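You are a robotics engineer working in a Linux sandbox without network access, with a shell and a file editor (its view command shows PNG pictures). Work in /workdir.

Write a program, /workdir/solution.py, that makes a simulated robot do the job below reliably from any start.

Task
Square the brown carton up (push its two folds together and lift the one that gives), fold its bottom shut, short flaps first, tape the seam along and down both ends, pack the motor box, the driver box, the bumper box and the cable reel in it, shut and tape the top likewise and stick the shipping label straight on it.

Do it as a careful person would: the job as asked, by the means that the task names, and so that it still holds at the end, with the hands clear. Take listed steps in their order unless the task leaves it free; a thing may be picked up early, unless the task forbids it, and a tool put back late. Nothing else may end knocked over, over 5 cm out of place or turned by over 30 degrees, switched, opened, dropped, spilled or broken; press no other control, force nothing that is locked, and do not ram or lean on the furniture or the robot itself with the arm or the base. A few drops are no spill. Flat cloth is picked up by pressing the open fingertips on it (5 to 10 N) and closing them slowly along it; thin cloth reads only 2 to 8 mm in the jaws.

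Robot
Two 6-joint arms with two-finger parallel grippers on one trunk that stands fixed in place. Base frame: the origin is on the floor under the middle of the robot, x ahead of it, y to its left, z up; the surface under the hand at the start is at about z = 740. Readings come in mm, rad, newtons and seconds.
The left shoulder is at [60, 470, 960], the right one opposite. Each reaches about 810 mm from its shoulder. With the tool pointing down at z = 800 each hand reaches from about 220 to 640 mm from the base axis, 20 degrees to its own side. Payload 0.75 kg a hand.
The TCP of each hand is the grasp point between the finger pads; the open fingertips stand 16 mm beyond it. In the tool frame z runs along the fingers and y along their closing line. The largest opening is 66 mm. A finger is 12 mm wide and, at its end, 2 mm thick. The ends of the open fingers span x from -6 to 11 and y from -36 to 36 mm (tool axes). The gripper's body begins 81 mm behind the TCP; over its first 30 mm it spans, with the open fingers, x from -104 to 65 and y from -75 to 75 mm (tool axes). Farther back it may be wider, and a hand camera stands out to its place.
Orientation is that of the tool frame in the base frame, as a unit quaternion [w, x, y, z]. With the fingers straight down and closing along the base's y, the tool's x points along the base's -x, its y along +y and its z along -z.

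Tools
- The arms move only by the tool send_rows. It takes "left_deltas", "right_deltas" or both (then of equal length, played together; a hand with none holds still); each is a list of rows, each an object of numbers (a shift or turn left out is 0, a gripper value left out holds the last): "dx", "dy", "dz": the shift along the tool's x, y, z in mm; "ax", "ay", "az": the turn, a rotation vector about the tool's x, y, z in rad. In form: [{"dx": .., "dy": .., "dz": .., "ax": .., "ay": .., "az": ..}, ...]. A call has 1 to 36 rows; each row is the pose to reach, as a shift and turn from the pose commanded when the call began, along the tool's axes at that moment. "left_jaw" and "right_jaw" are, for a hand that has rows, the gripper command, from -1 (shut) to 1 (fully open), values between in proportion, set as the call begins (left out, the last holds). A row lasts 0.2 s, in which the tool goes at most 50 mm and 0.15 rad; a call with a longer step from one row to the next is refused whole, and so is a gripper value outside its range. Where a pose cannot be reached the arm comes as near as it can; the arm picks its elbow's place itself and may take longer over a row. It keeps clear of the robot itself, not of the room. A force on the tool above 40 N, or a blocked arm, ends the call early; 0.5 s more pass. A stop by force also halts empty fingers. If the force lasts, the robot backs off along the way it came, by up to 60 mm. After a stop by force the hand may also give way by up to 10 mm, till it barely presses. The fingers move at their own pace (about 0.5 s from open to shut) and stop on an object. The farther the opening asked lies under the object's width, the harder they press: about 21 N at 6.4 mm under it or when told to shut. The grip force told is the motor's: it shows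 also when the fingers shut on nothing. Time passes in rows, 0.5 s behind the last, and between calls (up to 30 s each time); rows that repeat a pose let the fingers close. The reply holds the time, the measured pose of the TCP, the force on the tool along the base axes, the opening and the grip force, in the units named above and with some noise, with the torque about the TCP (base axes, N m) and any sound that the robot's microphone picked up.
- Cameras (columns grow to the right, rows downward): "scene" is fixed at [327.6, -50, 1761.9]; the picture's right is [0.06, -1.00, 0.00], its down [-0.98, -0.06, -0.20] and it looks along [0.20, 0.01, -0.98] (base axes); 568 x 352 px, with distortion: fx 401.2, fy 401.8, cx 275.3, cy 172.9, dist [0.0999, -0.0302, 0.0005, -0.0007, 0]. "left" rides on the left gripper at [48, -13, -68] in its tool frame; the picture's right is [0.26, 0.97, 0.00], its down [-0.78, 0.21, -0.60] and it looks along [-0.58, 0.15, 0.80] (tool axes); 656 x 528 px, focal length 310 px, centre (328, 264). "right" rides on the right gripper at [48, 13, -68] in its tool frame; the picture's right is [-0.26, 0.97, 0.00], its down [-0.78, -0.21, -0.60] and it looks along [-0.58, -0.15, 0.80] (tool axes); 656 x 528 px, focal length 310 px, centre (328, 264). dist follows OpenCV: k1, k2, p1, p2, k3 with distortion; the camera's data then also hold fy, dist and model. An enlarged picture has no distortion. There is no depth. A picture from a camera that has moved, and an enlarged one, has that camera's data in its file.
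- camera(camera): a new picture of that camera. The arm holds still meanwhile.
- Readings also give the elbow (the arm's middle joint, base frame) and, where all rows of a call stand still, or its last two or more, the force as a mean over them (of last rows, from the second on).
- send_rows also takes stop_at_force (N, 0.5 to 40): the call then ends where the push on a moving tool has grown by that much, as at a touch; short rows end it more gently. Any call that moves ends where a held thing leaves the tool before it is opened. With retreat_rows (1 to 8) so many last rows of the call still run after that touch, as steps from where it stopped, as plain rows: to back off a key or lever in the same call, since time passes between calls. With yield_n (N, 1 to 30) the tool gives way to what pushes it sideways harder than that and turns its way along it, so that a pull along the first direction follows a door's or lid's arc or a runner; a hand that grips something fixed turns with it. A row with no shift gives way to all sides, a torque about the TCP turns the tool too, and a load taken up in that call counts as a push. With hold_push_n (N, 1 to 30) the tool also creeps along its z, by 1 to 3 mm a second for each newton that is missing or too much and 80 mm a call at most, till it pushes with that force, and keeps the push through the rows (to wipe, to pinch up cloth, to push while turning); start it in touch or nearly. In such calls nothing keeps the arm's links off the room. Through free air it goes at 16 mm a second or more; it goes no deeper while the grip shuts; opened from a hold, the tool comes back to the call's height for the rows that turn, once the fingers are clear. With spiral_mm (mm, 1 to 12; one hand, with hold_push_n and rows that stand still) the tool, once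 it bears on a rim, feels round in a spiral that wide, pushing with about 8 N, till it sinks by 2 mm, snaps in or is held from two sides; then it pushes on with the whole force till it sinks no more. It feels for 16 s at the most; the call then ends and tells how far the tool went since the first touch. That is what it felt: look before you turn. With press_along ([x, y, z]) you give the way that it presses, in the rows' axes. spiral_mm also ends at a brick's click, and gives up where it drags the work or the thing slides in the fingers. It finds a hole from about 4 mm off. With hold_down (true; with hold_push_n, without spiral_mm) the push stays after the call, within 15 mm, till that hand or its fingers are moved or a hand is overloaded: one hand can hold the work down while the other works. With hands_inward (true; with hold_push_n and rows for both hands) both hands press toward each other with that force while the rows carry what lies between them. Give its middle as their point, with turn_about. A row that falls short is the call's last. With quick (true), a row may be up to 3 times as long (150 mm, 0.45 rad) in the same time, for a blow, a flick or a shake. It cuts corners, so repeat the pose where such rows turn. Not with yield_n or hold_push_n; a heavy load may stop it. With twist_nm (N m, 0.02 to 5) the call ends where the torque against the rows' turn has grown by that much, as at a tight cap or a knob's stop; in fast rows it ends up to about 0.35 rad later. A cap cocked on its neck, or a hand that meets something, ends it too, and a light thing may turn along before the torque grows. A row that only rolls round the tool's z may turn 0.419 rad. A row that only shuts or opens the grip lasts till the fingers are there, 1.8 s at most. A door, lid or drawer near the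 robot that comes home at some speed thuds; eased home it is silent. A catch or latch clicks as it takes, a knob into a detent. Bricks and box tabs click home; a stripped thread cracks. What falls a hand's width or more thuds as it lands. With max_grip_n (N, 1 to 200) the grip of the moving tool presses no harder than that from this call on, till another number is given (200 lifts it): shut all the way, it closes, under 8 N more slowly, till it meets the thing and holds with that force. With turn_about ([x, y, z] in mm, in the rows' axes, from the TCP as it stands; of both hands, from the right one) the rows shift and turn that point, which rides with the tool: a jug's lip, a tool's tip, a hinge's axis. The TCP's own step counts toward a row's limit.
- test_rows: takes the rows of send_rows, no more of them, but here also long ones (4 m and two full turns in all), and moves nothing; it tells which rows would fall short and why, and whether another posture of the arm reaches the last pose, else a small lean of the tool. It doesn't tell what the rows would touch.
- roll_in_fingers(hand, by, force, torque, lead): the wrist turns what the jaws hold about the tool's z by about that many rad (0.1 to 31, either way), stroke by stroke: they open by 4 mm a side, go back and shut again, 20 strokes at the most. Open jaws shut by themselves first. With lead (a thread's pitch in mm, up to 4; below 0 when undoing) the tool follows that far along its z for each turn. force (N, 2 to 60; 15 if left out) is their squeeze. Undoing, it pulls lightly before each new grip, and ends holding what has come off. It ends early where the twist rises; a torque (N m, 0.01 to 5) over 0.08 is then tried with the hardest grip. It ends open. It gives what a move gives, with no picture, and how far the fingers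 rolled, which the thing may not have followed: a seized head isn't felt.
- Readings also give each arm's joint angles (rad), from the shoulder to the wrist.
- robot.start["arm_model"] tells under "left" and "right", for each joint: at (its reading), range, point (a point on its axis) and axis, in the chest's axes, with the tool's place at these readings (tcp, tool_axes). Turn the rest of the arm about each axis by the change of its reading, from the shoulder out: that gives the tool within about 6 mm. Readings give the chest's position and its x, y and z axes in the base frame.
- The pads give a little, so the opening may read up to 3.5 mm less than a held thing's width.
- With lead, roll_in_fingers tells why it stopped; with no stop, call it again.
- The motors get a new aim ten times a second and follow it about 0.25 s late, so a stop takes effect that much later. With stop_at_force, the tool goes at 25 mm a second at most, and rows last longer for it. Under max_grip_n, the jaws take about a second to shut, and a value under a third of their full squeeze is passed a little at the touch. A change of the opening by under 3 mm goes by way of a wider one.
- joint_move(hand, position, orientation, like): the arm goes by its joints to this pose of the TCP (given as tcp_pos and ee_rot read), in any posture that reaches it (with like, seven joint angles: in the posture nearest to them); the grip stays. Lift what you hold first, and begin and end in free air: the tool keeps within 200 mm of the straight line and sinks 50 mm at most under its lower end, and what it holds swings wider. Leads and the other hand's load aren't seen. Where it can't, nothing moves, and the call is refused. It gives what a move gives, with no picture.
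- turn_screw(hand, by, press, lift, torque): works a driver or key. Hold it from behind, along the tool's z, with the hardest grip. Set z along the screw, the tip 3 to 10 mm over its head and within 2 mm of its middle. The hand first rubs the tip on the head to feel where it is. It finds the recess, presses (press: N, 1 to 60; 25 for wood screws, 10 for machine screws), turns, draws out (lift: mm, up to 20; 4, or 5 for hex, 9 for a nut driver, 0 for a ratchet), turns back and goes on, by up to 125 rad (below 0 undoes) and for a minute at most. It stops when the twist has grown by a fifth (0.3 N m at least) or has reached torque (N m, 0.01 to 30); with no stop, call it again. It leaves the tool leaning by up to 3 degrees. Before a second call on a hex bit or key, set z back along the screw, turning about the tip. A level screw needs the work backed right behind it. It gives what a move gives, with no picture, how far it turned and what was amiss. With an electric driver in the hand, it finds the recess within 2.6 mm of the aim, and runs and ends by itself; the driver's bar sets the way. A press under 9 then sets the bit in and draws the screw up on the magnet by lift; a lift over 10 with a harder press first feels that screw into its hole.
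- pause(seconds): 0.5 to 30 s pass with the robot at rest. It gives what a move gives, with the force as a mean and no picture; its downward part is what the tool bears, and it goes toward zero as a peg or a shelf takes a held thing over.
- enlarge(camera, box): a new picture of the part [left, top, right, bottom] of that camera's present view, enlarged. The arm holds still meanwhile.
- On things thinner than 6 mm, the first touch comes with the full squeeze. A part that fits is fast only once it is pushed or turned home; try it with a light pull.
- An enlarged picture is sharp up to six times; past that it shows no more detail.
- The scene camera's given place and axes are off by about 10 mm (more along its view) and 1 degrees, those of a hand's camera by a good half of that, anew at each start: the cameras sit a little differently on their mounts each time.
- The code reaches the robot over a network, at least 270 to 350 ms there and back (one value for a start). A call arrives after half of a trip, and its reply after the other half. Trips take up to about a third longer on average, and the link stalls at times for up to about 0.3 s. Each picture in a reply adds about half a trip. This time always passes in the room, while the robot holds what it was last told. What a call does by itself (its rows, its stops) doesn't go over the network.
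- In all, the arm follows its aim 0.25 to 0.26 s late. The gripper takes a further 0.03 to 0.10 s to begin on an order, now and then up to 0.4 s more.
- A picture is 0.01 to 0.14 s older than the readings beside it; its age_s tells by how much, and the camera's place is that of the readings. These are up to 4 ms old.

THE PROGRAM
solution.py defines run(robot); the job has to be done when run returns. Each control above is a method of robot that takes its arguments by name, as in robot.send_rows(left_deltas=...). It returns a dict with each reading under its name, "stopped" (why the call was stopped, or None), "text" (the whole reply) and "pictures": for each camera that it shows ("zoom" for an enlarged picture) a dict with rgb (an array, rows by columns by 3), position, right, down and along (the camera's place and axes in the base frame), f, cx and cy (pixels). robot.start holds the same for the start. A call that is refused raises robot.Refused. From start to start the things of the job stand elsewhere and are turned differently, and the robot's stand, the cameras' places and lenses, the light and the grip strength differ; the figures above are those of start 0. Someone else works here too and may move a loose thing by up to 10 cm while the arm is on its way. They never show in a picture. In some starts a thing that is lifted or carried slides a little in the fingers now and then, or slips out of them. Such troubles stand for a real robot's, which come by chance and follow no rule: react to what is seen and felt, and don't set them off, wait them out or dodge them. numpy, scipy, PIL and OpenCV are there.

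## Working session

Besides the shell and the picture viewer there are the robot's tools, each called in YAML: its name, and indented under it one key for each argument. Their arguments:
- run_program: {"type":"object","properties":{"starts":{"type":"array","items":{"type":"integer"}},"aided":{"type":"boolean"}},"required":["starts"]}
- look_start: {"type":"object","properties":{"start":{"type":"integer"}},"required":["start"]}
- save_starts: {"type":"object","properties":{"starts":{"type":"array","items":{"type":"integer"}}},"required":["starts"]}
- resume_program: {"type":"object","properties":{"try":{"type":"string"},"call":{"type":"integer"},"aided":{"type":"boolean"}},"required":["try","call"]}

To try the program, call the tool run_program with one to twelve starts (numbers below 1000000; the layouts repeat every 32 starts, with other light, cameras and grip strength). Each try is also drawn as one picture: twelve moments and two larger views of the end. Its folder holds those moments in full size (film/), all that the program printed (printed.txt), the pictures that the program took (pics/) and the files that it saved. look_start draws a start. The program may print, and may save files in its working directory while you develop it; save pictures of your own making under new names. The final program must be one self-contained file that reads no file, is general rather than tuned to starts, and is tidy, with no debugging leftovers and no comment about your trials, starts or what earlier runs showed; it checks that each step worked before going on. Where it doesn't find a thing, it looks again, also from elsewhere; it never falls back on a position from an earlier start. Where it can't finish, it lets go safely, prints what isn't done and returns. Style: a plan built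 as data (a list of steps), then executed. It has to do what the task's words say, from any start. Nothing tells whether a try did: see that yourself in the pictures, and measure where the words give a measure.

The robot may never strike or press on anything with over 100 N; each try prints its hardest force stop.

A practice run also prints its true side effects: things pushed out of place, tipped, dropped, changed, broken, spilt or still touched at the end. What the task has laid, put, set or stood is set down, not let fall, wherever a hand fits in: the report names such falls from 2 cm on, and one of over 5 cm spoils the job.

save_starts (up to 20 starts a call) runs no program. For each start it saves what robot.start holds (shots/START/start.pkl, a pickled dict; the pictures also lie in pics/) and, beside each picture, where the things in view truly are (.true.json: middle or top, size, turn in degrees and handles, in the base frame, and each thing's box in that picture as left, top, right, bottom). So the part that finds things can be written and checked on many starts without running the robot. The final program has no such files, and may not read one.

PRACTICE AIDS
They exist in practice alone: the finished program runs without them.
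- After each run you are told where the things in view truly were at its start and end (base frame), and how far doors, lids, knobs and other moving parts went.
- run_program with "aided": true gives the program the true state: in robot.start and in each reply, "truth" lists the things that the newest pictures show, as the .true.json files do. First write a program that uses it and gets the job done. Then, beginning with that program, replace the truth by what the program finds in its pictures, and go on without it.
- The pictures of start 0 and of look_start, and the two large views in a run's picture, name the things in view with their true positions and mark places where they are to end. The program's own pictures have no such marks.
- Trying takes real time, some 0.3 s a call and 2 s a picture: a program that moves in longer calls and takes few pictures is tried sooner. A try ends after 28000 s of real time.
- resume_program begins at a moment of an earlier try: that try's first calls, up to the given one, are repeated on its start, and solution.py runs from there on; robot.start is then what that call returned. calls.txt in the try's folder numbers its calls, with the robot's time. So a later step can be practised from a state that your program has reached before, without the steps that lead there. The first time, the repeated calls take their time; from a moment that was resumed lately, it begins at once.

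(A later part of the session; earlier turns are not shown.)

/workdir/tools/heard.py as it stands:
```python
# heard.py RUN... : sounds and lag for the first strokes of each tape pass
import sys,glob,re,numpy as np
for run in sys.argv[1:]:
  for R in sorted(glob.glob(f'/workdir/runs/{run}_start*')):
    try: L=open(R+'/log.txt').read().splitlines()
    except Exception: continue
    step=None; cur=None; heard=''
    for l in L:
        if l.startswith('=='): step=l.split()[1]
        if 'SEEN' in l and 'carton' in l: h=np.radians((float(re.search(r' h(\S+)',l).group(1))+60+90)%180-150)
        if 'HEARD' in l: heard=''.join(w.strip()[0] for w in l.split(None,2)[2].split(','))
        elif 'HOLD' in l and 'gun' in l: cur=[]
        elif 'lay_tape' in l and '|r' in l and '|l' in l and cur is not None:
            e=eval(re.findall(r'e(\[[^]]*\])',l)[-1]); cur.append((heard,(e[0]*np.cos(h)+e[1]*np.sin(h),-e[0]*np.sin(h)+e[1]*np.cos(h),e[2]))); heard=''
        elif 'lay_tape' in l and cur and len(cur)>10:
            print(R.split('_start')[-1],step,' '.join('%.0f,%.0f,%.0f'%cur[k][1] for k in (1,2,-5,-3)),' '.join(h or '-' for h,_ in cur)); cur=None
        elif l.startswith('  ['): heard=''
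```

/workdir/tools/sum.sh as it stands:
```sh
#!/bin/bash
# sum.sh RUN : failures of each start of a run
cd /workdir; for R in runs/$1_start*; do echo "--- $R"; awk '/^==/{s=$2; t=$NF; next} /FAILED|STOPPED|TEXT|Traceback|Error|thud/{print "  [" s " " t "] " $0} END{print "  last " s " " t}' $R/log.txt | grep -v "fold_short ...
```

run_program:
  starts: [130,168,101,31,70,102,20,48,96,42,34,40]
  aided: true

```text
start 130: the program ran to its end; ended at 1067 s after 424 calls; force stops 0; side effects: none; picture: runs/083_start130/film.png
truly, at the start (base frame, mm): brown carton middle [411.0, -223.0, 742.0], turned -61.0 degrees; motor box middle [413.0, 206.0, 759.0], turned -50.0 degrees; brown carton inside top [374.0, -244.0, 818.0], turned -61.0 degrees; driver box middle [300.0, 109.0, 751.0], turned -112.0 degrees; bumper box middle [439.0, 39.0, 756.0], turned 113.0 degrees; cable reel middle [584.0, 179.0, 757.0], turned -144.0 degrees; shipping label middle [548.0, 19.0, 815.0], turned -91.0 degrees; label feeder middle [574.0, 19.0, 777.0], turned -91.0 degrees; brown carton left bottom flap middle [322.0, -233.0, 748.0], turned to 0.0 degrees (shut 90.0, open 0.0); brown carton left wall middle [393.0, -193.0, 748.0], turned to 2.0 degrees (shut 90.0, open 0.0); brown carton front bottom flap middle [335.0, -265.0, 742.0], turned to 0.0 degrees (shut 90.0, open 0.0); brown carton left top flap middle [465.0, -152.0, 748.0], turned to 0.0 degrees (shut 90.0, open 0.0); brown carton front top flap middle [486.0, -181.0, 742.0], turned to 0.0 degrees (shut 90.0, open 0.0); brown carton back bottom flap middle [409.0, -396.0, 751.0], turned to 0.0 degrees (shut 90.0, open 0.0); brown carton back wall middle [484.0, -354.0, 751.0],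 turned to 178.0 degrees (shut 90.0, open 0.0); brown carton back top flap middle [559.0, -312.0, 751.0], turned to 0.0 degrees (shut 90.0, open 0.0)
truly, at the end (base frame, mm): brown carton middle [274.0, -38.0, 790.0], turned 105.0 degrees; motor box middle [390.0, -8.0, 762.0], turned 12.0 degrees; driver box middle [323.0, -20.0, 787.0], turned 13.0 degrees; bumper box middle [319.0, -22.0, 760.0], turned 14.0 degrees; cable reel middle [395.0, -6.0, 798.0], turned -137.0 degrees; shipping label middle [548.0, 19.0, 815.0], turned -91.0 degrees; red tape gun middle [523.0, -558.0, 769.0], turned 0.0 degrees
truly, parts that move: brown carton left bottom flap turns from 90 (shut) to 0 (open) degrees: 0 at the start, 0 to 149.1 on the way, 89.9 at the end; brown carton left wall turns from 90 (shut) to 0 (open) degrees: 2 at the start, 2 to 135 on the way, 87.4 at the end; brown carton front bottom flap turns from 90 (shut) to 0 (open) degrees: 0 at the start, -0.1 to 90.3 on the way, 90.2 at the end; brown carton left top flap turns from 90 (shut) to 0 (open) degrees: 0 at the start, 0 to 1.3 on the way, 1.3 at the end; brown carton front top flap turns from 90 (shut) to 0 (open) degrees: 0 at the start, 0 to 2.9 on the way, 0.9 at the end; brown carton back bottom flap turns from 90 (shut) to 0 (open) degrees: 0 at the start, -4 to 90.4 on the way, 89.9 at the end; brown carton back wall turns from 90 (shut) to 0 (open) degrees: 178 at the start, 45 to 178 on the way, 92.6 at the end; brown carton back top flap turns from 90 (shut) to 0 (open) degrees: 0 at the start, -0.1 to 1.6 on the way, 0.2 at the end

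start 168: the program ran to its end; ended at 1080 s after 424 calls; force stops 0; side effects: none; picture: runs/083_start168/film.png
truly, at the start (base frame, mm): motor box middle [452.0, 314.0, 759.0], turned 30.0 degrees; brown carton inside top [455.0, -96.0, 818.0], turned -122.0 degrees; driver box middle [400.0, 147.0, 751.0], turned -37.0 degrees; bumper box middle [491.0, 192.0, 756.0], turned 97.0 degrees; cable reel middle [627.0, 237.0, 757.0], turned 167.0 degrees; shipping label middle [572.0, 118.0, 815.0], turned -88.0 degrees; brown carton back bottom flap middle [338.0, -200.0, 751.0], turned to 0.0 degrees (shut 90.0, open 0.0); brown carton front bottom flap middle [418.0, -73.0, 742.0], turned to 0.0 degrees (shut 90.0, open 0.0); brown carton left bottom flap middle [440.0, -45.0, 748.0], turned to 0.0 degrees (shut 90.0, open 0.0); brown carton back wall middle [411.0, -246.0, 751.0], turned to 178.0 degrees (shut 90.0, open 0.0); brown carton left wall middle [509.0, -89.0, 748.0], turned to 2.0 degrees (shut 90.0, open 0.0); label feeder middle [598.0, 119.0, 777.0], turned -88.0 degrees; brown carton back top flap middle [484.0, -292.0, 751.0], turned to 0.0 degrees (shut 90.0, open 0.0); brown carton front top flap middle [564.0, -164.0, 742.0], turned to 0.0 degrees (shut 90.0, open 0.0); brown carton left top flap middle [579.0, -133.0, 748.0], turned to 0.0 degrees (shut 90.0, open 0.0); red tape gun middle [511.0, -405.0, 769.0], turned 11.0 degrees
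truly, at the end (base frame, mm): brown carton middle [407.0, -172.0, 790.0], turned 139.0 degrees; shipping label middle [437.0, -133.0, 840.0], turned -130.0 degrees
truly, parts that move: brown carton back bottom flap turns from 90 (shut) to 0 (open) degrees: 0 at the start, -3.2 to 90.3 on the way, 90 at the end; brown carton front bottom flap turns from 90 (shut) to 0 (open) degrees: 0 at the start, -0.1 to 90.3 on the way, 90 at the end; brown carton left bottom flap turns from 90 (shut) to 0 (open) degrees: 0 at the start, 0 to 149.7 on the way, 89.7 at the end; brown carton back wall turns from 90 (shut) to 0 (open) degrees: 178 at the start, 45 to 178 on the way, 92.1 at the end; brown carton left wall turns from 90 (shut) to 0 (open) degrees: 2 at the start, 2 to 135 on the way, 87.9 at the end; brown carton back top flap turns from 90 (shut) to 0 (open) degrees: 0 at the start, -0.2 to 90.4 on the way, 90.2 at the end; brown carton front top flap turns from 90 (shut) to 0 (open) degrees: 0 at the start, -3.4 to 90.4 on the way, 90.3 at the end; brown carton left top flap turns from 90 (shut) to 0 (open) degrees: 0 at the start, -1 to 151.6 on the way, 91.5 at the end

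start 101: the program ran to its end; ended at 1190 s after 463 calls; force stops 0; side effects: none; picture: runs/083_start101/film.png
truly, at the start (base frame, mm): brown carton middle [347.0, -153.0, 742.0], turned -76.0 degrees; motor box middle [419.0, 31.0, 759.0], turned -95.0 degrees; brown carton inside top [306.0, -163.0, 818.0], turned -76.0 degrees; driver box middle [330.0, 297.0, 751.0], turned -77.0 degrees; bumper box middle [384.0, 185.0, 756.0], turned 125.0 degrees; cable reel middle [288.0, 116.0, 757.0], turned 158.0 degrees; shipping label middle [542.0, 85.0, 815.0], turned -79.0 degrees; brown carton left wall middle [339.0, -119.0, 748.0], turned to 2.0 degrees (shut 90.0, open 0.0); brown carton left bottom flap middle [259.0, -139.0, 748.0], turned to 0.0 degrees (shut 90.0, open 0.0); brown carton front bottom flap middle [264.0, -174.0, 742.0], turned to 0.0 degrees (shut 90.0, open 0.0); brown carton left top flap middle [419.0, -99.0, 748.0], turned to 0.0 degrees (shut 90.0, open 0.0); brown carton front top flap middle [431.0, -132.0, 742.0], turned to 0.0 degrees (shut 90.0, open 0.0); brown carton back wall middle [383.0, -298.0, 751.0], turned to 178.0 degrees (shut 90.0, open 0.0); brown carton back bottom flap middle [300.0, -319.0, 751.0], turned to 0.0 degrees (shut 90.0, open 0.0); brown carton back top flap middle [467.0, -278.0, 751.0], turned to 0.0 degrees (shut 90.0, open 0.0); label feeder middle [568.0, 90.0, 777.0], turned -79.0 degrees
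truly, at the end (base frame, mm): brown carton middle [386.0, -188.0, 790.0], turned 136.0 degrees; shipping label middle [418.0, -148.0, 840.0], turned -134.0 degrees; red tape gun middle [437.0, -552.0, 769.0], turned -20.0 degrees
truly, parts that move: brown carton left wall turns from 90 (shut) to 0 (open) degrees: 2 at the start, 2 to 135 on the way, 87.4 at the end; brown carton left bottom flap turns from 90 (shut) to 0 (open) degrees: 0 at the start, 0 to 149.1 on the way, 89.7 at the end; brown carton front bottom flap turns from 90 (shut) to 0 (open) degrees: 0 at the start, -0.1 to 90.3 on the way, 90 at the end; brown carton left top flap turns from 90 (shut) to 0 (open) degrees: 0 at the start, -0.8 to 151.5 on the way, 89.9 at the end; brown carton front top flap turns from 90 (shut) to 0 (open) degrees: 0 at the start, 0 to 90.4 on the way, 90.2 at the end; brown carton back wall turns from 90 (shut) to 0 (open) degrees: 178 at the start, 45 to 178 on the way, 92.6 at the end; brown carton back bottom flap turns from 90 (shut) to 0 (open) degrees: 0 at the start, -2.1 to 90.3 on the way, 90 at the end; brown carton back top flap turns from 90 (shut) to 0 (open) degrees: 0 at the start, -1 to 90.3 on the way, 90.2 at the end

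start 31: the program ran to its end; ended at 1073 s after 417 calls; force stops 0; side effects: none; picture: runs/083_start31/film.png
truly, at the start (base frame, mm): brown carton middle [481.0, -162.0, 742.0], turned -91.0 degrees; motor box middle [325.0, 112.0, 759.0], turned -70.0 degrees; brown carton inside top [439.0, -161.0, 818.0], turned -91.0 degrees; driver box middle [402.0, 216.0, 751.0], turned 63.0 degrees; bumper box middle [454.0, 41.0, 756.0], turned 111.0 degrees; cable reel middle [529.0, 166.0, 757.0], turned -28.0 degrees; shipping label middle [550.0, 50.0, 815.0], turned -90.0 degrees; brown carton front bottom flap middle [395.0, -160.0, 742.0], turned to 0.0 degrees (shut 90.0, open 0.0); brown carton left bottom flap middle [400.0, -125.0, 748.0], turned to 0.0 degrees (shut 90.0, open 0.0); brown carton back bottom flap middle [392.0, -310.0, 751.0], turned to 0.0 degrees (shut 90.0, open 0.0); brown carton left wall middle [482.0, -127.0, 748.0], turned to 2.0 degrees (shut 90.0, open 0.0); brown carton back wall middle [478.0, -312.0, 751.0], turned to 178.0 degrees (shut 90.0, open 0.0); brown carton left top flap middle [564.0, -128.0, 748.0], turned to 0.0 degrees (shut 90.0, open 0.0); brown carton front top flap middle [568.0, -163.0, 742.0], turned to 0.0 degrees (shut 90.0, open 0.0); brown carton back top flap middle [564.0, -313.0, 751.0], turned to 0.0 degrees (shut 90.0, open 0.0); label feeder middle [576.0, 50.0, 777.0], turned -90.0 degrees
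truly, at the end (base frame, mm): brown carton middle [392.0, -189.0, 790.0], turned 139.0 degrees; shipping label middle [422.0, -150.0, 840.0], turned -131.0 degrees; red tape gun middle [456.0, -562.0, 769.0], turned 6.0 degrees
truly, parts that move: brown carton front bottom flap turns from 90 (shut) to 0 (open) degrees: 0 at the start, -0.1 to 90.4 on the way, 90 at the end; brown carton left bottom flap turns from 90 (shut) to 0 (open) degrees: 0 at the start, 0 to 150 on the way, 89.7 at the end; brown carton back bottom flap turns from 90 (shut) to 0 (open) degrees: 0 at the start, -3 to 90.4 on the way, 90 at the end; brown carton left wall turns from 90 (shut) to 0 (open) degrees: 2 at the start, 2 to 135 on the way, 87.7 at the end; brown carton back wall turns from 90 (shut) to 0 (open) degrees: 178 at the start, 45 to 178 on the way, 92.3 at the end; brown carton left top flap turns from 90 (shut) to 0 (open) degrees: 0 at the start, -0.4 to 151.5 on the way, 91.3 at the end; brown carton front top flap turns from 90 (shut) to 0 (open) degrees: 0 at the start, 0 to 90.4 on the way, 90.3 at the end; brown carton back top flap turns from 90 (shut) to 0 (open) degrees: 0 at the start, -0.4 to 90.4 on the way, 90.2 at the end

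start 70: the program ran to its end; ended at 1186 s after 433 calls; force stops 0; side effects: none; picture: runs/083_start70/film.png
truly, at the start (base frame, mm): brown carton middle [392.0, -237.0, 742.0], turned -98.0 degrees; motor box middle [355.0, -3.0, 759.0], turned 9.0 degrees; brown carton inside top [350.0, -231.0, 818.0], turned -98.0 degrees; driver box middle [383.0, 123.0, 751.0], turned -131.0 degrees; bumper box middle [607.0, -77.0, 756.0], turned -29.0 degrees; cable reel middle [438.0, -67.0, 757.0], turned 155.0 degrees; shipping label middle [499.0, 78.0, 815.0], turned -87.0 degrees; brown carton back wall middle [372.0, -385.0, 751.0], turned to 178.0 degrees (shut 90.0, open 0.0); brown carton left wall middle [397.0, -202.0, 748.0], turned to 2.0 degrees (shut 90.0, open 0.0); brown carton back top flap middle [458.0, -397.0, 751.0], turned to 0.0 degrees (shut 90.0, open 0.0); brown carton front top flap middle [477.0, -248.0, 742.0], turned to 0.0 degrees (shut 90.0, open 0.0); brown carton left top flap middle [478.0, -213.0, 748.0], turned to 0.0 degrees (shut 90.0, open 0.0); brown carton back bottom flap middle [287.0, -374.0, 751.0], turned to 0.0 degrees (shut 90.0, open 0.0); brown carton front bottom flap middle [306.0, -225.0, 742.0], turned to 0.0 degrees (shut 90.0, open 0.0); brown carton left bottom flap middle [315.0, -191.0, 748.0], turned to 0.0 degrees (shut 90.0, open 0.0); label feeder middle [525.0, 79.0, 777.0], turned -87.0 degrees
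truly, at the end (base frame, mm): brown carton middle [507.0, -73.0, 864.0], turned 137.0 degrees; motor box middle [406.0, 243.0, 759.0], turned -35.0 degrees; brown carton inside top [455.0, -129.0, 906.0], turned 137.0 degrees; driver box middle [305.0, 244.0, 751.0], turned 91.0 degrees; bumper box middle [588.0, 225.0, 756.0], turned -26.0 degrees; cable reel middle [505.0, 242.0, 757.0], turned 129.0 degrees; shipping label middle [499.0, 78.0, 815.0], turned -87.0 degrees; red tape gun middle [364.0, -658.0, 769.0], turned 2.0 degrees
truly, parts that move: brown carton back wall turns from 90 (shut) to 0 (open) degrees: 178 at the start, 45 to 178 on the way, 92.5 at the end; brown carton left wall turns from 90 (shut) to 0 (open) degrees: 2 at the start, 2 to 135 on the way, 87.5 at the end; brown carton back top flap turns from 90 (shut) to 0 (open) degrees: 0 at the start, -2 to 4.8 on the way, -0.3 at the end; brown carton front top flap turns from 90 (shut) to 0 (open) degrees: 0 at the start, -0.8 to 4.4 on the way, 1.9 at the end; brown carton left top flap turns from 90 (shut) to 0 (open) degrees: 0 at the start, 0 to 0 on the way, -0 at the end; brown carton back bottom flap turns from 90 (shut) to 0 (open) degrees: 0 at the start, -2.6 to 90.3 on the way, 90 at the end; brown carton front bottom flap turns from 90 (shut) to 0 (open) degrees: 0 at the start, -0.1 to 90.3 on the way, 90.3 at the end; brown carton left bottom flap turns from 90 (shut) to 0 (open) degrees: 0 at the start, 0 to 150.6 on the way, 90 at the end

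start 102: the program ran to its end; ended at 1166 s after 452 calls; force stops 0; side effects: none; picture: runs/083_start102/film.png
truly, at the start (base frame, mm): brown carton middle [392.0, -237.0, 742.0], turned -98.0 degrees; motor box middle [355.0, -3.0, 759.0], turned 9.0 degrees; brown carton inside top [350.0, -231.0, 818.0], turned -98.0 degrees; driver box middle [383.0, 123.0, 751.0], turned -131.0 degrees; bumper box middle [607.0, -77.0, 756.0], turned -29.0 degrees; cable reel middle [438.0, -67.0, 757.0], turned 155.0 degrees; shipping label middle [499.0, 78.0, 815.0], turned -87.0 degrees; brown carton back wall middle [372.0, -385.0, 751.0], turned to 178.0 degrees (shut 90.0, open 0.0); brown carton back top flap middle [458.0, -397.0, 751.0], turned to 0.0 degrees (shut 90.0, open 0.0); brown carton back bottom flap middle [287.0, -374.0, 751.0], turned to 0.0 degrees (shut 90.0, open 0.0); brown carton front top flap middle [477.0, -248.0, 742.0], turned to 0.0 degrees (shut 90.0, open 0.0); brown carton left wall middle [397.0, -202.0, 748.0], turned to 2.0 degrees (shut 90.0, open 0.0); brown carton front bottom flap middle [306.0, -225.0, 742.0], turned to 0.0 degrees (shut 90.0, open 0.0); brown carton left top flap middle [478.0, -213.0, 748.0], turned to 0.0 degrees (shut 90.0, open 0.0); brown carton left bottom flap middle [315.0, -191.0, 748.0], turned to 0.0 degrees (shut 90.0, open 0.0); red tape gun middle [360.0, -653.0, 769.0], turned 3.0 degrees
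truly, at the end (base frame, mm): brown carton middle [385.0, -181.0, 790.0], turned 135.0 degrees; shipping label middle [421.0, -148.0, 840.0], turned -135.0 degrees; red tape gun middle [364.0, -649.0, 769.0], turned 3.0 degrees
truly, parts that move: brown carton back wall turns from 90 (shut) to 0 (open) degrees: 178 at the start, 45 to 178 on the way, 91.7 at the end; brown carton back top flap turns from 90 (shut) to 0 (open) degrees: 0 at the start, -0.5 to 90.3 on the way, 90.2 at the end; brown carton back bottom flap turns from 90 (shut) to 0 (open) degrees: 0 at the start, -2.6 to 90.3 on the way, 90 at the end; brown carton front top flap turns from 90 (shut) to 0 (open) degrees: 0 at the start, 0 to 90.3 on the way, 90.2 at the end; brown carton left wall turns from 90 (shut) to 0 (open) degrees: 2 at the start, 2 to 135 on the way, 88.3 at the end; brown carton front bottom flap turns from 90 (shut) to 0 (open) degrees: 0 at the start, -0.1 to 90.3 on the way, 90 at the end; brown carton left top flap turns from 90 (shut) to 0 (open) degrees: 0 at the start, -1 to 148.6 on the way, 89.9 at the end; brown carton left bottom flap turns from 90 (shut) to 0 (open) degrees: 0 at the start, 0 to 147.7 on the way, 89.7 at the end

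start 20: the program ran to its end; ended at 1033 s after 424 calls; force stops 0; side effects: none; picture: runs/083_start20/film.png
truly, at the start (base frame, mm): brown carton middle [484.0, -126.0, 742.0], turned -96.0 degrees; motor box middle [304.0, -25.0, 759.0], turned -155.0 degrees; brown carton inside top [442.0, -122.0, 818.0], turned -96.0 degrees; driver box middle [316.0, 115.0, 751.0], turned -16.0 degrees; bumper box middle [424.0, 240.0, 756.0], turned 80.0 degrees; cable reel middle [428.0, 93.0, 757.0], turned -180.0 degrees; shipping label middle [578.0, 196.0, 815.0], turned -124.0 degrees; brown carton front bottom flap middle [398.0, -117.0, 742.0], turned to 0.0 degrees (shut 90.0, open 0.0); brown carton left bottom flap middle [406.0, -82.0, 748.0], turned to 0.0 degrees (shut 90.0, open 0.0); brown carton back bottom flap middle [381.0, -266.0, 751.0], turned to 0.0 degrees (shut 90.0, open 0.0); brown carton left wall middle [488.0, -91.0, 748.0], turned to 2.0 degrees (shut 90.0, open 0.0); brown carton back wall middle [467.0, -275.0, 751.0], turned to 178.0 degrees (shut 90.0, open 0.0); label feeder middle [599.0, 181.0, 777.0], turned -124.0 degrees; brown carton left top flap middle [570.0, -100.0, 748.0], turned to 0.0 degrees (shut 90.0, open 0.0); brown carton front top flap middle [570.0, -136.0, 742.0], turned to 0.0 degrees (shut 90.0, open 0.0); brown carton back top flap middle [553.0, -285.0, 751.0], turned to 0.0 degrees (shut 90.0, open 0.0)
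truly, at the end (base frame, mm): brown carton middle [400.0, -167.0, 790.0], turned 135.0 degrees; shipping label middle [430.0, -129.0, 840.0], turned -135.0 degrees; red tape gun middle [447.0, -449.0, 769.0], turned 6.0 degrees
truly, parts that move: brown carton front bottom flap turns from 90 (shut) to 0 (open) degrees: 0 at the start, -0.1 to 90.3 on the way, 90 at the end; brown carton left bottom flap turns from 90 (shut) to 0 (open) degrees: 0 at the start, 0 to 149.6 on the way, 89.7 at the end; brown carton back bottom flap turns from 90 (shut) to 0 (open) degrees: 0 at the start, -4.5 to 90.3 on the way, 90 at the end; brown carton left wall turns from 90 (shut) to 0 (open) degrees: 2 at the start, 2 to 135 on the way, 87.5 at the end; brown carton back wall turns from 90 (shut) to 0 (open) degrees: 178 at the start, 45 to 178 on the way, 92.5 at the end; brown carton left top flap turns from 90 (shut) to 0 (open) degrees: 0 at the start, -1.5 to 150.8 on the way, 90 at the end; brown carton front top flap turns from 90 (shut) to 0 (open) degrees: 0 at the start, 0 to 90.4 on the way, 90.3 at the end; brown carton back top flap turns from 90 (shut) to 0 (open) degrees: 0 at the start, -0.6 to 90.4 on the way, 90.2 at the end

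start 48: the program ran to its end; ended at 999 s after 386 calls; force stops 0; side effects: none; picture: runs/083_start48/film.png
truly, at the start (base frame, mm): brown carton middle [484.0, -92.0, 742.0], turned -82.0 degrees; motor box middle [455.0, 283.0, 759.0], turned -120.0 degrees; brown carton inside top [443.0, -97.0, 818.0], turned -82.0 degrees; driver box middle [343.0, 216.0, 751.0], turned -173.0 degrees; bumper box middle [425.0, 89.0, 756.0], turned -88.0 degrees; cable reel middle [518.0, 178.0, 757.0], turned -144.0 degrees; shipping label middle [639.0, 117.0, 815.0], turned -73.0 degrees; brown carton left bottom flap middle [398.0, -68.0, 748.0], turned to 0.0 degrees (shut 90.0, open 0.0); brown carton front bottom flap middle [399.0, -104.0, 742.0], turned to 0.0 degrees (shut 90.0, open 0.0); brown carton back bottom flap middle [420.0, -252.0, 751.0], turned to 0.0 degrees (shut 90.0, open 0.0); brown carton left wall middle [480.0, -57.0, 748.0], turned to 2.0 degrees (shut 90.0, open 0.0); brown carton back wall middle [505.0, -240.0, 751.0], turned to 178.0 degrees (shut 90.0, open 0.0); brown carton left top flap middle [561.0, -46.0, 748.0], turned to 0.0 degrees (shut 90.0, open 0.0); brown carton front top flap middle [570.0, -80.0, 742.0], turned to 0.0 degrees (shut 90.0, open 0.0); brown carton back top flap middle [591.0, -228.0, 751.0], turned to 0.0 degrees (shut 90.0, open 0.0); label feeder middle [663.0, 125.0, 777.0], turned -73.0 degrees
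truly, at the end (base frame, mm): brown carton middle [392.0, -180.0, 790.0], turned 142.0 degrees; shipping label middle [426.0, -141.0, 840.0], turned -127.0 degrees; red tape gun middle [486.0, -529.0, 769.0], turned -2.0 degrees
truly, parts that move: brown carton left bottom flap turns from 90 (shut) to 0 (open) degrees: 0 at the start, 0 to 147.7 on the way, 89.7 at the end; brown carton front bottom flap turns from 90 (shut) to 0 (open) degrees: 0 at the start, -0.1 to 90.4 on the way, 90 at the end; brown carton back bottom flap turns from 90 (shut) to 0 (open) degrees: 0 at the start, -5.5 to 90.4 on the way, 90 at the end; brown carton left wall turns from 90 (shut) to 0 (open) degrees: 2 at the start, 2 to 135 on the way, 89.4 at the end; brown carton back wall turns from 90 (shut) to 0 (open) degrees: 178 at the start, 45 to 178 on the way, 90.6 at the end; brown carton left top flap turns from 90 (shut) to 0 (open) degrees: 0 at the start, -1.4 to 151.2 on the way, 90.6 at the end; brown carton front top flap turns from 90 (shut) to 0 (open) degrees: 0 at the start, -0.3 to 90.4 on the way, 90.3 at the end; brown carton back top flap turns from 90 (shut) to 0 (open) degrees: 0 at the start, -0.4 to 90.4 on the way, 90.2 at the end

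start 96: the program ran to its end; ended at 1358 s after 525 calls; force stops 0; side effects: none; picture: runs/083_start96/film.png
truly, at the start (base frame, mm): brown carton middle [531.0, -189.0, 742.0], turned -88.0 degrees; motor box middle [410.0, 20.0, 759.0], turned -157.0 degrees; brown carton inside top [489.0, -190.0, 818.0], turned -88.0 degrees; driver box middle [425.0, 108.0, 751.0], turned 159.0 degrees; bumper box middle [428.0, 198.0, 756.0], turned 180.0 degrees; cable reel middle [541.0, 239.0, 757.0], turned 179.0 degrees; shipping label middle [655.0, 112.0, 815.0], turned -118.0 degrees; brown carton left bottom flap middle [447.0, -156.0, 748.0], turned to 0.0 degrees (shut 90.0, open 0.0); label feeder middle [678.0, 100.0, 777.0], turned -118.0 degrees; brown carton front bottom flap middle [445.0, -191.0, 742.0], turned to 0.0 degrees (shut 90.0, open 0.0); brown carton left wall middle [530.0, -154.0, 748.0], turned to 2.0 degrees (shut 90.0, open 0.0); brown carton back bottom flap middle [449.0, -341.0, 751.0], turned to 0.0 degrees (shut 90.0, open 0.0)
truly, at the end (base frame, mm): brown carton middle [406.0, -164.0, 790.0], turned 136.0 degrees; shipping label middle [439.0, -128.0, 840.0], turned -135.0 degrees
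truly, parts that move: brown carton left bottom flap turns from 90 (shut) to 0 (open) degrees: 0 at the start, -0.7 to 150.9 on the way, 89.7 at the end; brown carton front bottom flap turns from 90 (shut) to 0 (open) degrees: 0 at the start, -0.2 to 90.3 on the way, 90 at the end; brown carton left wall turns from 90 (shut) to 0 (open) degrees: 2 at the start, 2 to 135 on the way, 87.5 at the end; brown carton back bottom flap turns from 90 (shut) to 0 (open) degrees: 0 at the start, -4.2 to 90.3 on the way, 90 at the end; brown carton right bottom flap turns from 90 (shut) to 0 (open) degrees: -0 at the start, -0 to 164.9 on the way, 89.7 at the end; brown carton back wall turns from 90 (shut) to 0 (open) degrees: 178 at the start, 45 to 178 on the way, 92.5 at the end; brown carton back top flap turns from 90 (shut) to 0 (open) degrees: 0 at the start, -0.5 to 90.4 on the way, 90.2 at the end; brown carton front top flap turns from 90 (shut) to 0 (open) degrees: 0 at the start, 0 to 90.4 on the way, 90.3 at the end

start 42: the program ran to its end; ended at 1064 s after 414 calls; force stops 0; side effects: none; picture: runs/083_start42/film.png
truly, at the start (base frame, mm): motor box middle [311.0, 81.0, 759.0], turned -171.0 degrees; brown carton inside top [428.0, -125.0, 818.0], turned -90.0 degrees; driver box middle [320.0, 238.0, 751.0], turned 98.0 degrees; bumper box middle [414.0, 36.0, 756.0], turned -30.0 degrees; cable reel middle [467.0, 207.0, 757.0], turned -19.0 degrees; shipping label middle [600.0, 100.0, 815.0], turned -90.0 degrees; brown carton left bottom flap middle [388.0, -90.0, 748.0], turned to 0.0 degrees (shut 90.0, open 0.0); brown carton front bottom flap middle [384.0, -125.0, 742.0], turned to 0.0 degrees (shut 90.0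, open 0.0); brown carton back bottom flap middle [384.0, -275.0, 751.0], turned to 0.0 degrees (shut 90.0, open 0.0); brown carton left wall middle [470.0, -90.0, 748.0], turned to 2.0 degrees (shut 90.0, open 0.0); brown carton back wall middle [470.0, -275.0, 751.0], turned to 178.0 degrees (shut 90.0, open 0.0); brown carton left top flap middle [552.0, -90.0, 748.0], turned to 0.0 degrees (shut 90.0, open 0.0); brown carton front top flap middle [556.0, -125.0, 742.0], turned to 0.0 degrees (shut 90.0, open 0.0); brown carton back top flap middle [556.0, -275.0, 751.0], turned to 0.0 degrees (shut 90.0, open 0.0); label feeder middle [626.0, 100.0, 777.0], turned -90.0 degrees
truly, at the end (base frame, mm): brown carton middle [402.0, -169.0, 790.0], turned 136.0 degrees; shipping label middle [434.0, -132.0, 840.0], turned -134.0 degrees; red tape gun middle [506.0, -512.0, 769.0], turned 5.0 degrees
truly, parts that move: brown carton left bottom flap turns from 90 (shut) to 0 (open) degrees: 0 at the start, 0 to 149.5 on the way, 89.7 at the end; brown carton front bottom flap turns from 90 (shut) to 0 (open) degrees: 0 at the start, -0.1 to 90.3 on the way, 90 at the end; brown carton back bottom flap turns from 90 (shut) to 0 (open) degrees: 0 at the start, -3.5 to 90.3 on the way, 90 at the end; brown carton left wall turns from 90 (shut) to 0 (open) degrees: 2 at the start, 2 to 135 on the way, 87.7 at the end; brown carton back wall turns from 90 (shut) to 0 (open) degrees: 178 at the start, 45 to 178 on the way, 92.3 at the end; brown carton left top flap turns from 90 (shut) to 0 (open) degrees: 0 at the start, -1.6 to 149.4 on the way, 90.9 at the end; brown carton front top flap turns from 90 (shut) to 0 (open) degrees: 0 at the start, -0.5 to 90.4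 on the way, 90.3 at the end; brown carton back top flap turns from 90 (shut) to 0 (open) degrees: 0 at the start, -0.5 to 90.3 on the way, 90.2 at the end

start 34: the program ran to its end; ended at 981 s after 368 calls; force stops 0; side effects: none; picture: runs/083_start34/film.png
truly, at the start (base frame, mm): brown carton middle [411.0, -223.0, 742.0], turned -61.0 degrees; motor box middle [413.0, 206.0, 759.0], turned -50.0 degrees; brown carton inside top [374.0, -244.0, 818.0], turned -61.0 degrees; driver box middle [300.0, 109.0, 751.0], turned -112.0 degrees; bumper box middle [439.0, 39.0, 756.0], turned 113.0 degrees; cable reel middle [584.0, 179.0, 757.0], turned -144.0 degrees; shipping label middle [548.0, 19.0, 815.0], turned -91.0 degrees; brown carton left wall middle [393.0, -193.0, 748.0], turned to 2.0 degrees (shut 90.0, open 0.0); brown carton left bottom flap middle [322.0, -233.0, 748.0], turned to 0.0 degrees (shut 90.0, open 0.0); brown carton front bottom flap middle [335.0, -265.0, 742.0], turned to 0.0 degrees (shut 90.0, open 0.0); brown carton left top flap middle [465.0, -152.0, 748.0], turned to 0.0 degrees (shut 90.0, open 0.0); brown carton front top flap middle [486.0, -181.0, 742.0], turned to 0.0 degrees (shut 90.0, open 0.0); brown carton back wall middle [484.0, -354.0, 751.0], turned to 178.0 degrees (shut 90.0, open 0.0); brown carton back bottom flap middle [409.0, -396.0, 751.0], turned to 0.0 degrees (shut 90.0, open 0.0); brown carton back top flap middle [559.0, -312.0, 751.0], turned to 0.0 degrees (shut 90.0, open 0.0); label feeder middle [574.0, 19.0, 777.0], turned -91.0 degrees
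truly, at the end (base frame, mm): brown carton middle [209.0, 5.0, 790.0], turned 77.0 degrees; motor box middle [413.0, 206.0, 759.0], turned -50.0 degrees; brown carton inside top [283.0, -12.0, 748.0], turned 77.0 degrees; driver box middle [294.0, 285.0, 751.0], turned -174.0 degrees; bumper box middle [475.0, 286.0, 756.0], turned -159.0 degrees; cable reel middle [584.0, 179.0, 757.0], turned -144.0 degrees; shipping label middle [548.0, 19.0, 815.0], turned -91.0 degrees; red tape gun middle [529.0, -560.0, 769.0], turned 0.0 degrees
truly, parts that move: brown carton left wall turns from 90 (shut) to 0 (open) degrees: 2 at the start, 2 to 135 on the way, 87.4 at the end; brown carton left bottom flap turns from 90 (shut) to 0 (open) degrees: 0 at the start, 0 to 150.6 on the way, 89.9 at the end; brown carton front bottom flap turns from 90 (shut) to 0 (open) degrees: 0 at the start, -0.1 to 90.3 on the way, 90.2 at the end; brown carton left top flap turns from 90 (shut) to 0 (open) degrees: 0 at the start, 0 to 2 on the way, 1.2 at the end; brown carton front top flap turns from 90 (shut) to 0 (open) degrees: 0 at the start, 0 to 4.8 on the way, 1.2 at the end; brown carton back wall turns from 90 (shut) to 0 (open) degrees: 178 at the start, 45 to 178 on the way, 92.6 at the end; brown carton back bottom flap turns from 90 (shut) to 0 (open) degrees: 0 at the start, -3.7 to 90.3 on the way, 89.9 at the end; brown carton back top flap turns from 90 (shut) to 0 (open) degrees: 0 at the start, -2.6 to 3.5 on the way, 1.2 at the end

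start 40: the program ran to its end; ended at 945 s after 377 calls; force stops 0; side effects: none; picture: runs/083_start40/film.png
truly, at the start (base frame, mm): motor box middle [452.0, 314.0, 759.0], turned 30.0 degrees; brown carton inside top [455.0, -96.0, 818.0], turned -122.0 degrees; driver box middle [400.0, 147.0, 751.0], turned -37.0 degrees; bumper box middle [491.0, 192.0, 756.0], turned 97.0 degrees; cable reel middle [627.0, 237.0, 757.0], turned 167.0 degrees; shipping label middle [572.0, 118.0, 815.0], turned -88.0 degrees; brown carton back bottom flap middle [338.0, -200.0, 751.0], turned to 0.0 degrees (shut 90.0, open 0.0); brown carton front bottom flap middle [418.0, -73.0, 742.0], turned to 0.0 degrees (shut 90.0, open 0.0); brown carton left bottom flap middle [440.0, -45.0, 748.0], turned to 0.0 degrees (shut 90.0, open 0.0); brown carton back wall middle [411.0, -246.0, 751.0], turned to 178.0 degrees (shut 90.0, open 0.0); brown carton left wall middle [509.0, -89.0, 748.0], turned to 2.0 degrees (shut 90.0, open 0.0); label feeder middle [598.0, 119.0, 777.0], turned -88.0 degrees; brown carton back top flap middle [484.0, -292.0, 751.0], turned to 0.0 degrees (shut 90.0, open 0.0); brown carton front top flap middle [564.0, -164.0, 742.0], turned to 0.0 degrees (shut 90.0, open 0.0); brown carton left top flap middle [579.0, -133.0, 748.0], turned to 0.0 degrees (shut 90.0, open 0.0)
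truly, at the end (base frame, mm): brown carton middle [404.0, -171.0, 790.0], turned 139.0 degrees; shipping label middle [434.0, -130.0, 840.0], turned -131.0 degrees
truly, parts that move: brown carton back bottom flap turns from 90 (shut) to 0 (open) degrees: 0 at the start, -3.1 to 90.4 on the way, 90 at the end; brown carton front bottom flap turns from 90 (shut) to 0 (open) degrees: 0 at the start, -0.1 to 90.4 on the way, 90 at the end; brown carton left bottom flap turns from 90 (shut) to 0 (open) degrees: 0 at the start, 0 to 149.9 on the way, 89.7 at the end; brown carton back wall turns from 90 (shut) to 0 (open) degrees: 178 at the start, 45 to 178 on the way, 92.5 at the end; brown carton left wall turns from 90 (shut) to 0 (open) degrees: 2 at the start, 2 to 135 on the way, 87.5 at the end; brown carton back top flap turns from 90 (shut) to 0 (open) degrees: 0 at the start, -0.4 to 90.3 on the way, 90.2 at the end; brown carton front top flap turns from 90 (shut) to 0 (open) degrees: 0 at the start, 0 to 90.3 on the way, 90.2 at the end; brown carton left top flap turns from 90 (shut) to 0 (open) degrees: 0 at the start, -0.9 to 150.7 on the way, 90.3 at the end
```

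```bash
cd /workdir; W=130 tools/sum.sh 083; python tools/heard.py 083
```

```text
--- runs/083_start101
  [1 t=119] FAILED the cable reel is not where it should be
  [8 t=439]    STOPPED 215 lay_tape:1779 stopped in row 27 (right hand): the held thing left the tool; the commanded pose is now t
  [8 t=439]    HEARD 215 thud
  [8 t=439] FAILED a move was stopped: stopped in row 27 (right hand): the held thing left the tool; the commanded pose is now the
  last 22 t=1186
--- runs/083_start102
  [11 t=640] FAILED the fingers have missed the motor box
  last 22 t=1163
--- runs/083_start130
  [8 t=374]    STOPPED 192 put_gun_back:1789 stopped in row 2 (right hand): the held thing left the tool; the commanded pose is no
  [8 t=374] FAILED a move was stopped: stopped in row 2 (right hand): the held thing left the tool; the commanded pose is now the 
  [10 t=573]    TEXT 238 carry:1581 left hand out of reach, approached as far as the arm can: row 4 (row 4: joint 4 at its end (1 
  [10 t=573] FAILED a move was stopped: out of reach, approached as far as the arm can: row 4
  [15 t=889]    TEXT 366 carry:1581 left hand out of reach, approached as far as the arm can: row 1 (row 1: joint 4 at its end (1 
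  [15 t=889] FAILED a move was stopped: out of reach, approached as far as the arm can: row 1
  [15 t=943]    TEXT 384 carry:1576 left hand out of reach, approached as far as the arm can: row 1 (row 1: the arm would meet the
  [15 t=943] FAILED a move was stopped: out of reach, approached as far as the arm can: row 1
  [15 t=983]    TEXT 395 carry:1576 left hand out of reach, approached as far as the arm can: row 2 (row 2: the arm would meet the
  [15 t=983] FAILED a move was stopped: out of reach, approached as far as the arm can: row 2
  [15 t=1011]    TEXT 406 carry:1576 left hand out of reach, approached as far as the arm can: row 2 (row 2: the arm would meet th
  [15 t=1011] FAILED a move was stopped: out of reach, approached as far as the arm can: row 2
  [15 t=1038]    TEXT 417 carry:1576 left hand out of reach, approached as far as the arm can: row 2 (row 2: the arm would meet th
  [15 t=1038] FAILED a move was stopped: out of reach, approached as far as the arm can: row 2
  last 15 t=1038
--- runs/083_start168
  [8 t=311]    STOPPED 134 take_gun:1720 stopped in row 14 (right hand): the held thing left the tool; the commanded pose is now t
  [8 t=311] FAILED the tape gun has slipped out of the fingers
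  [18 t=853]    TEXT 349 take_gun:1715 right hand out of reach, approached as far as the arm can: row 4 (row 4: joint 6 at its end
  [18 t=853] FAILED a move was stopped: out of reach, approached as far as the arm can: row 4
  last 22 t=1077
--- runs/083_start20
  [14 t=643] FAILED the cable reel is not where it should be
  last 22 t=1030
--- runs/083_start31
  [13 t=623] FAILED the fingers have missed the driver box
  last 22 t=1069
--- runs/083_start34
  [8 t=355] FAILED the tape has gaps
  [10 t=637]    TEXT 266 carry:1581 left hand out of reach, approached as far as the arm can: row 4 (row 4: joint 4 at its end (1 
  [10 t=637] FAILED a move was stopped: out of reach, approached as far as the arm can: row 4
  [10 t=710]    TEXT 297 carry:1575 left hand out of reach, approached as far as the arm can: row 1 (row 1: joint 6 at its end (1 
  [10 t=710]    TEXT 301 carry:1576 left hand out of reach, approached as far as the arm can: row 1 (row 1: joint 6 at its end (1 
  [10 t=710] FAILED a move was stopped: out of reach, approached as far as the arm can: row 1
  [10 t=814]    TEXT 331 carry:1575 left hand out of reach, approached as far as the arm can: row 35 (row 35: joint 6 at its end (
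  [10 t=814]    TEXT 335 carry:1576 left hand out of reach, approached as far as the arm can: row 2 (row 2: joint 6 at its end (1 
  [10 t=814] FAILED a move was stopped: out of reach, approached as far as the arm can: row 2
  [10 t=914]    TEXT 344 carry:1575 left hand out of reach, approached as far as the arm can: row 35 (row 35: joint 6 at its end (
  [10 t=914]    TEXT 348 carry:1576 left hand out of reach, approached as far as the arm can: row 1 (row 1: joint 6 at its end (1 
  [10 t=914] FAILED a move was stopped: out of reach, approached as far as the arm can: row 1
  [10 t=947]    TEXT 357 carry:1575 left hand out of reach, approached as far as the arm can: row 35 (row 35: joint 6 at its end (
  [10 t=947]    TEXT 361 carry:1576 left hand out of reach, approached as far as the arm can: row 2 (row 2: joint 6 at its end (1 
  [10 t=947] FAILED a move was stopped: out of reach, approached as far as the arm can: row 2
  last 10 t=947
--- runs/083_start40
  last 22 t=942
--- runs/083_start42
  [1 t=70] FAILED the motor box is not where it should be
  last 22 t=1061
--- runs/083_start48
  last 22 t=995
--- runs/083_start70
  [8 t=494] FAILED the tape has gaps
  [8 t=645] FAILED the tape has gaps
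  [8 t=801] FAILED the tape has gaps
  [8 t=957] FAILED the tape has gaps
  [8 t=1113]    STOPPED 427 take_gun:1720 stopped in row 11 (right hand): the held thing left the tool; the commanded pose is now 
  [8 t=1113] FAILED a move was stopped: stopped in row 11 (right hand): the held thing left the tool; the commanded pose is now th
  last 8 t=1113
--- runs/083_start96
  [3 t=257] FAILED the fingers have missed the lower flap
  last 22 t=1355
101 8 -3,-3,-9 -8,1,1 10,0,1 8,-1,-2 - - rr - r rr r rr r r r - - s
101 18 -8,-1,0 -11,1,-2 8,-1,2 8,-2,-0 - r sr - r rr r rr r r r sr - s
102 8 -2,-3,-13 -8,1,4 9,0,1 8,-2,-1 - - rr - r rr r rr r r r - - s
102 18 -6,-1,-0 -8,-1,-2 7,-2,0 6,-3,1 - r sr - r rr r rr r r r sr - s
130 8 -1,-2,-2 -1,-3,-3 2,-3,2 4,-4,0 - - rr - r rr r rr - r r r - s
168 8 -0,-2,-10 -7,0,5 8,-2,2 8,-2,-1 - - rr - r rr r rr - r - r - s
168 18 -2,-2,-0 -6,-0,1 3,-3,1 3,-3,1 - r rsr - r rr r rr - r r sr - s
20 8 -2,-2,-3 -5,0,-1 9,-0,0 9,-1,-2 - - rr - r rr r rr r r r - - s
20 18 -4,-2,2 -7,-1,-2 7,-1,1 7,-2,1 - r srr - r rr r rr - r - rsr - s
31 8 -1,-4,-6 -8,1,1 11,-1,2 10,-1,-2 - - rr - r rr r rr - r r - - s
31 18 -4,-0,0 -9,0,-3 9,-0,1 9,-2,0 - r sr - r rr r rr - r r sr r s
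34 8 -3,-4,-8 -10,4,1 9,-4,0 8,-3,1 - - r - sr rr rr rr - r r - - s
34 8 -4,-4,-11 -9,3,-2 10,-3,1 9,-3,-1 - - r - r rr r rr r r r - - s
40 8 -1,-4,-10 -8,2,-5 11,-2,0 9,-1,-1 - - r - r rr r rr r r r - - s
40 18 -3,-5,-12 -9,0,-3 10,-2,1 9,-1,2 - r rsrr - r rr rr rr - r - rsr r s
42 8 -3,-3,-6 -8,1,2 11,1,2 10,-1,-2 - - r - r rr r rr - r r - - s
42 18 -4,-1,-0 -9,0,-2 8,-0,-0 8,-0,-1 - r sr - r rr r rr r r r sr - s
48 8 -3,-2,-2 -5,1,1 4,-4,1 5,-4,-3 - - rr - r rr rr rr - r r r - s
48 18 -2,-4,-6 -5,-1,-0 3,-2,4 4,-4,0 - r rsrr - r rr r rr - r r r - s
70 8 -4,-3,-8 -10,3,-1 11,0,1 11,-1,-2 - - - - r rr r rr r r r - - s
70 8 -4,-2,-7 -9,3,-2 8,-1,1 7,-2,-2 - - r - sr rr r rr r r r - - s
70 8 -5,-0,-1 -9,2,-1 8,0,-0 8,-1,-0 - - r - sr rr r rr - r r - - s
70 8 -5,1,-2 -9,2,0 10,-1,2 8,-1,-2 - - r - sr rr r rr r r r - - s
96 8 -1,-2,-2 -7,0,2 7,-1,1 9,-1,-1 - - rr - r rr r rr - r - r - s
96 18 -0,-3,1 -4,-2,-3 5,-4,0 7,-2,-0 - r srr - r rr r rr r r r rsr - s
```

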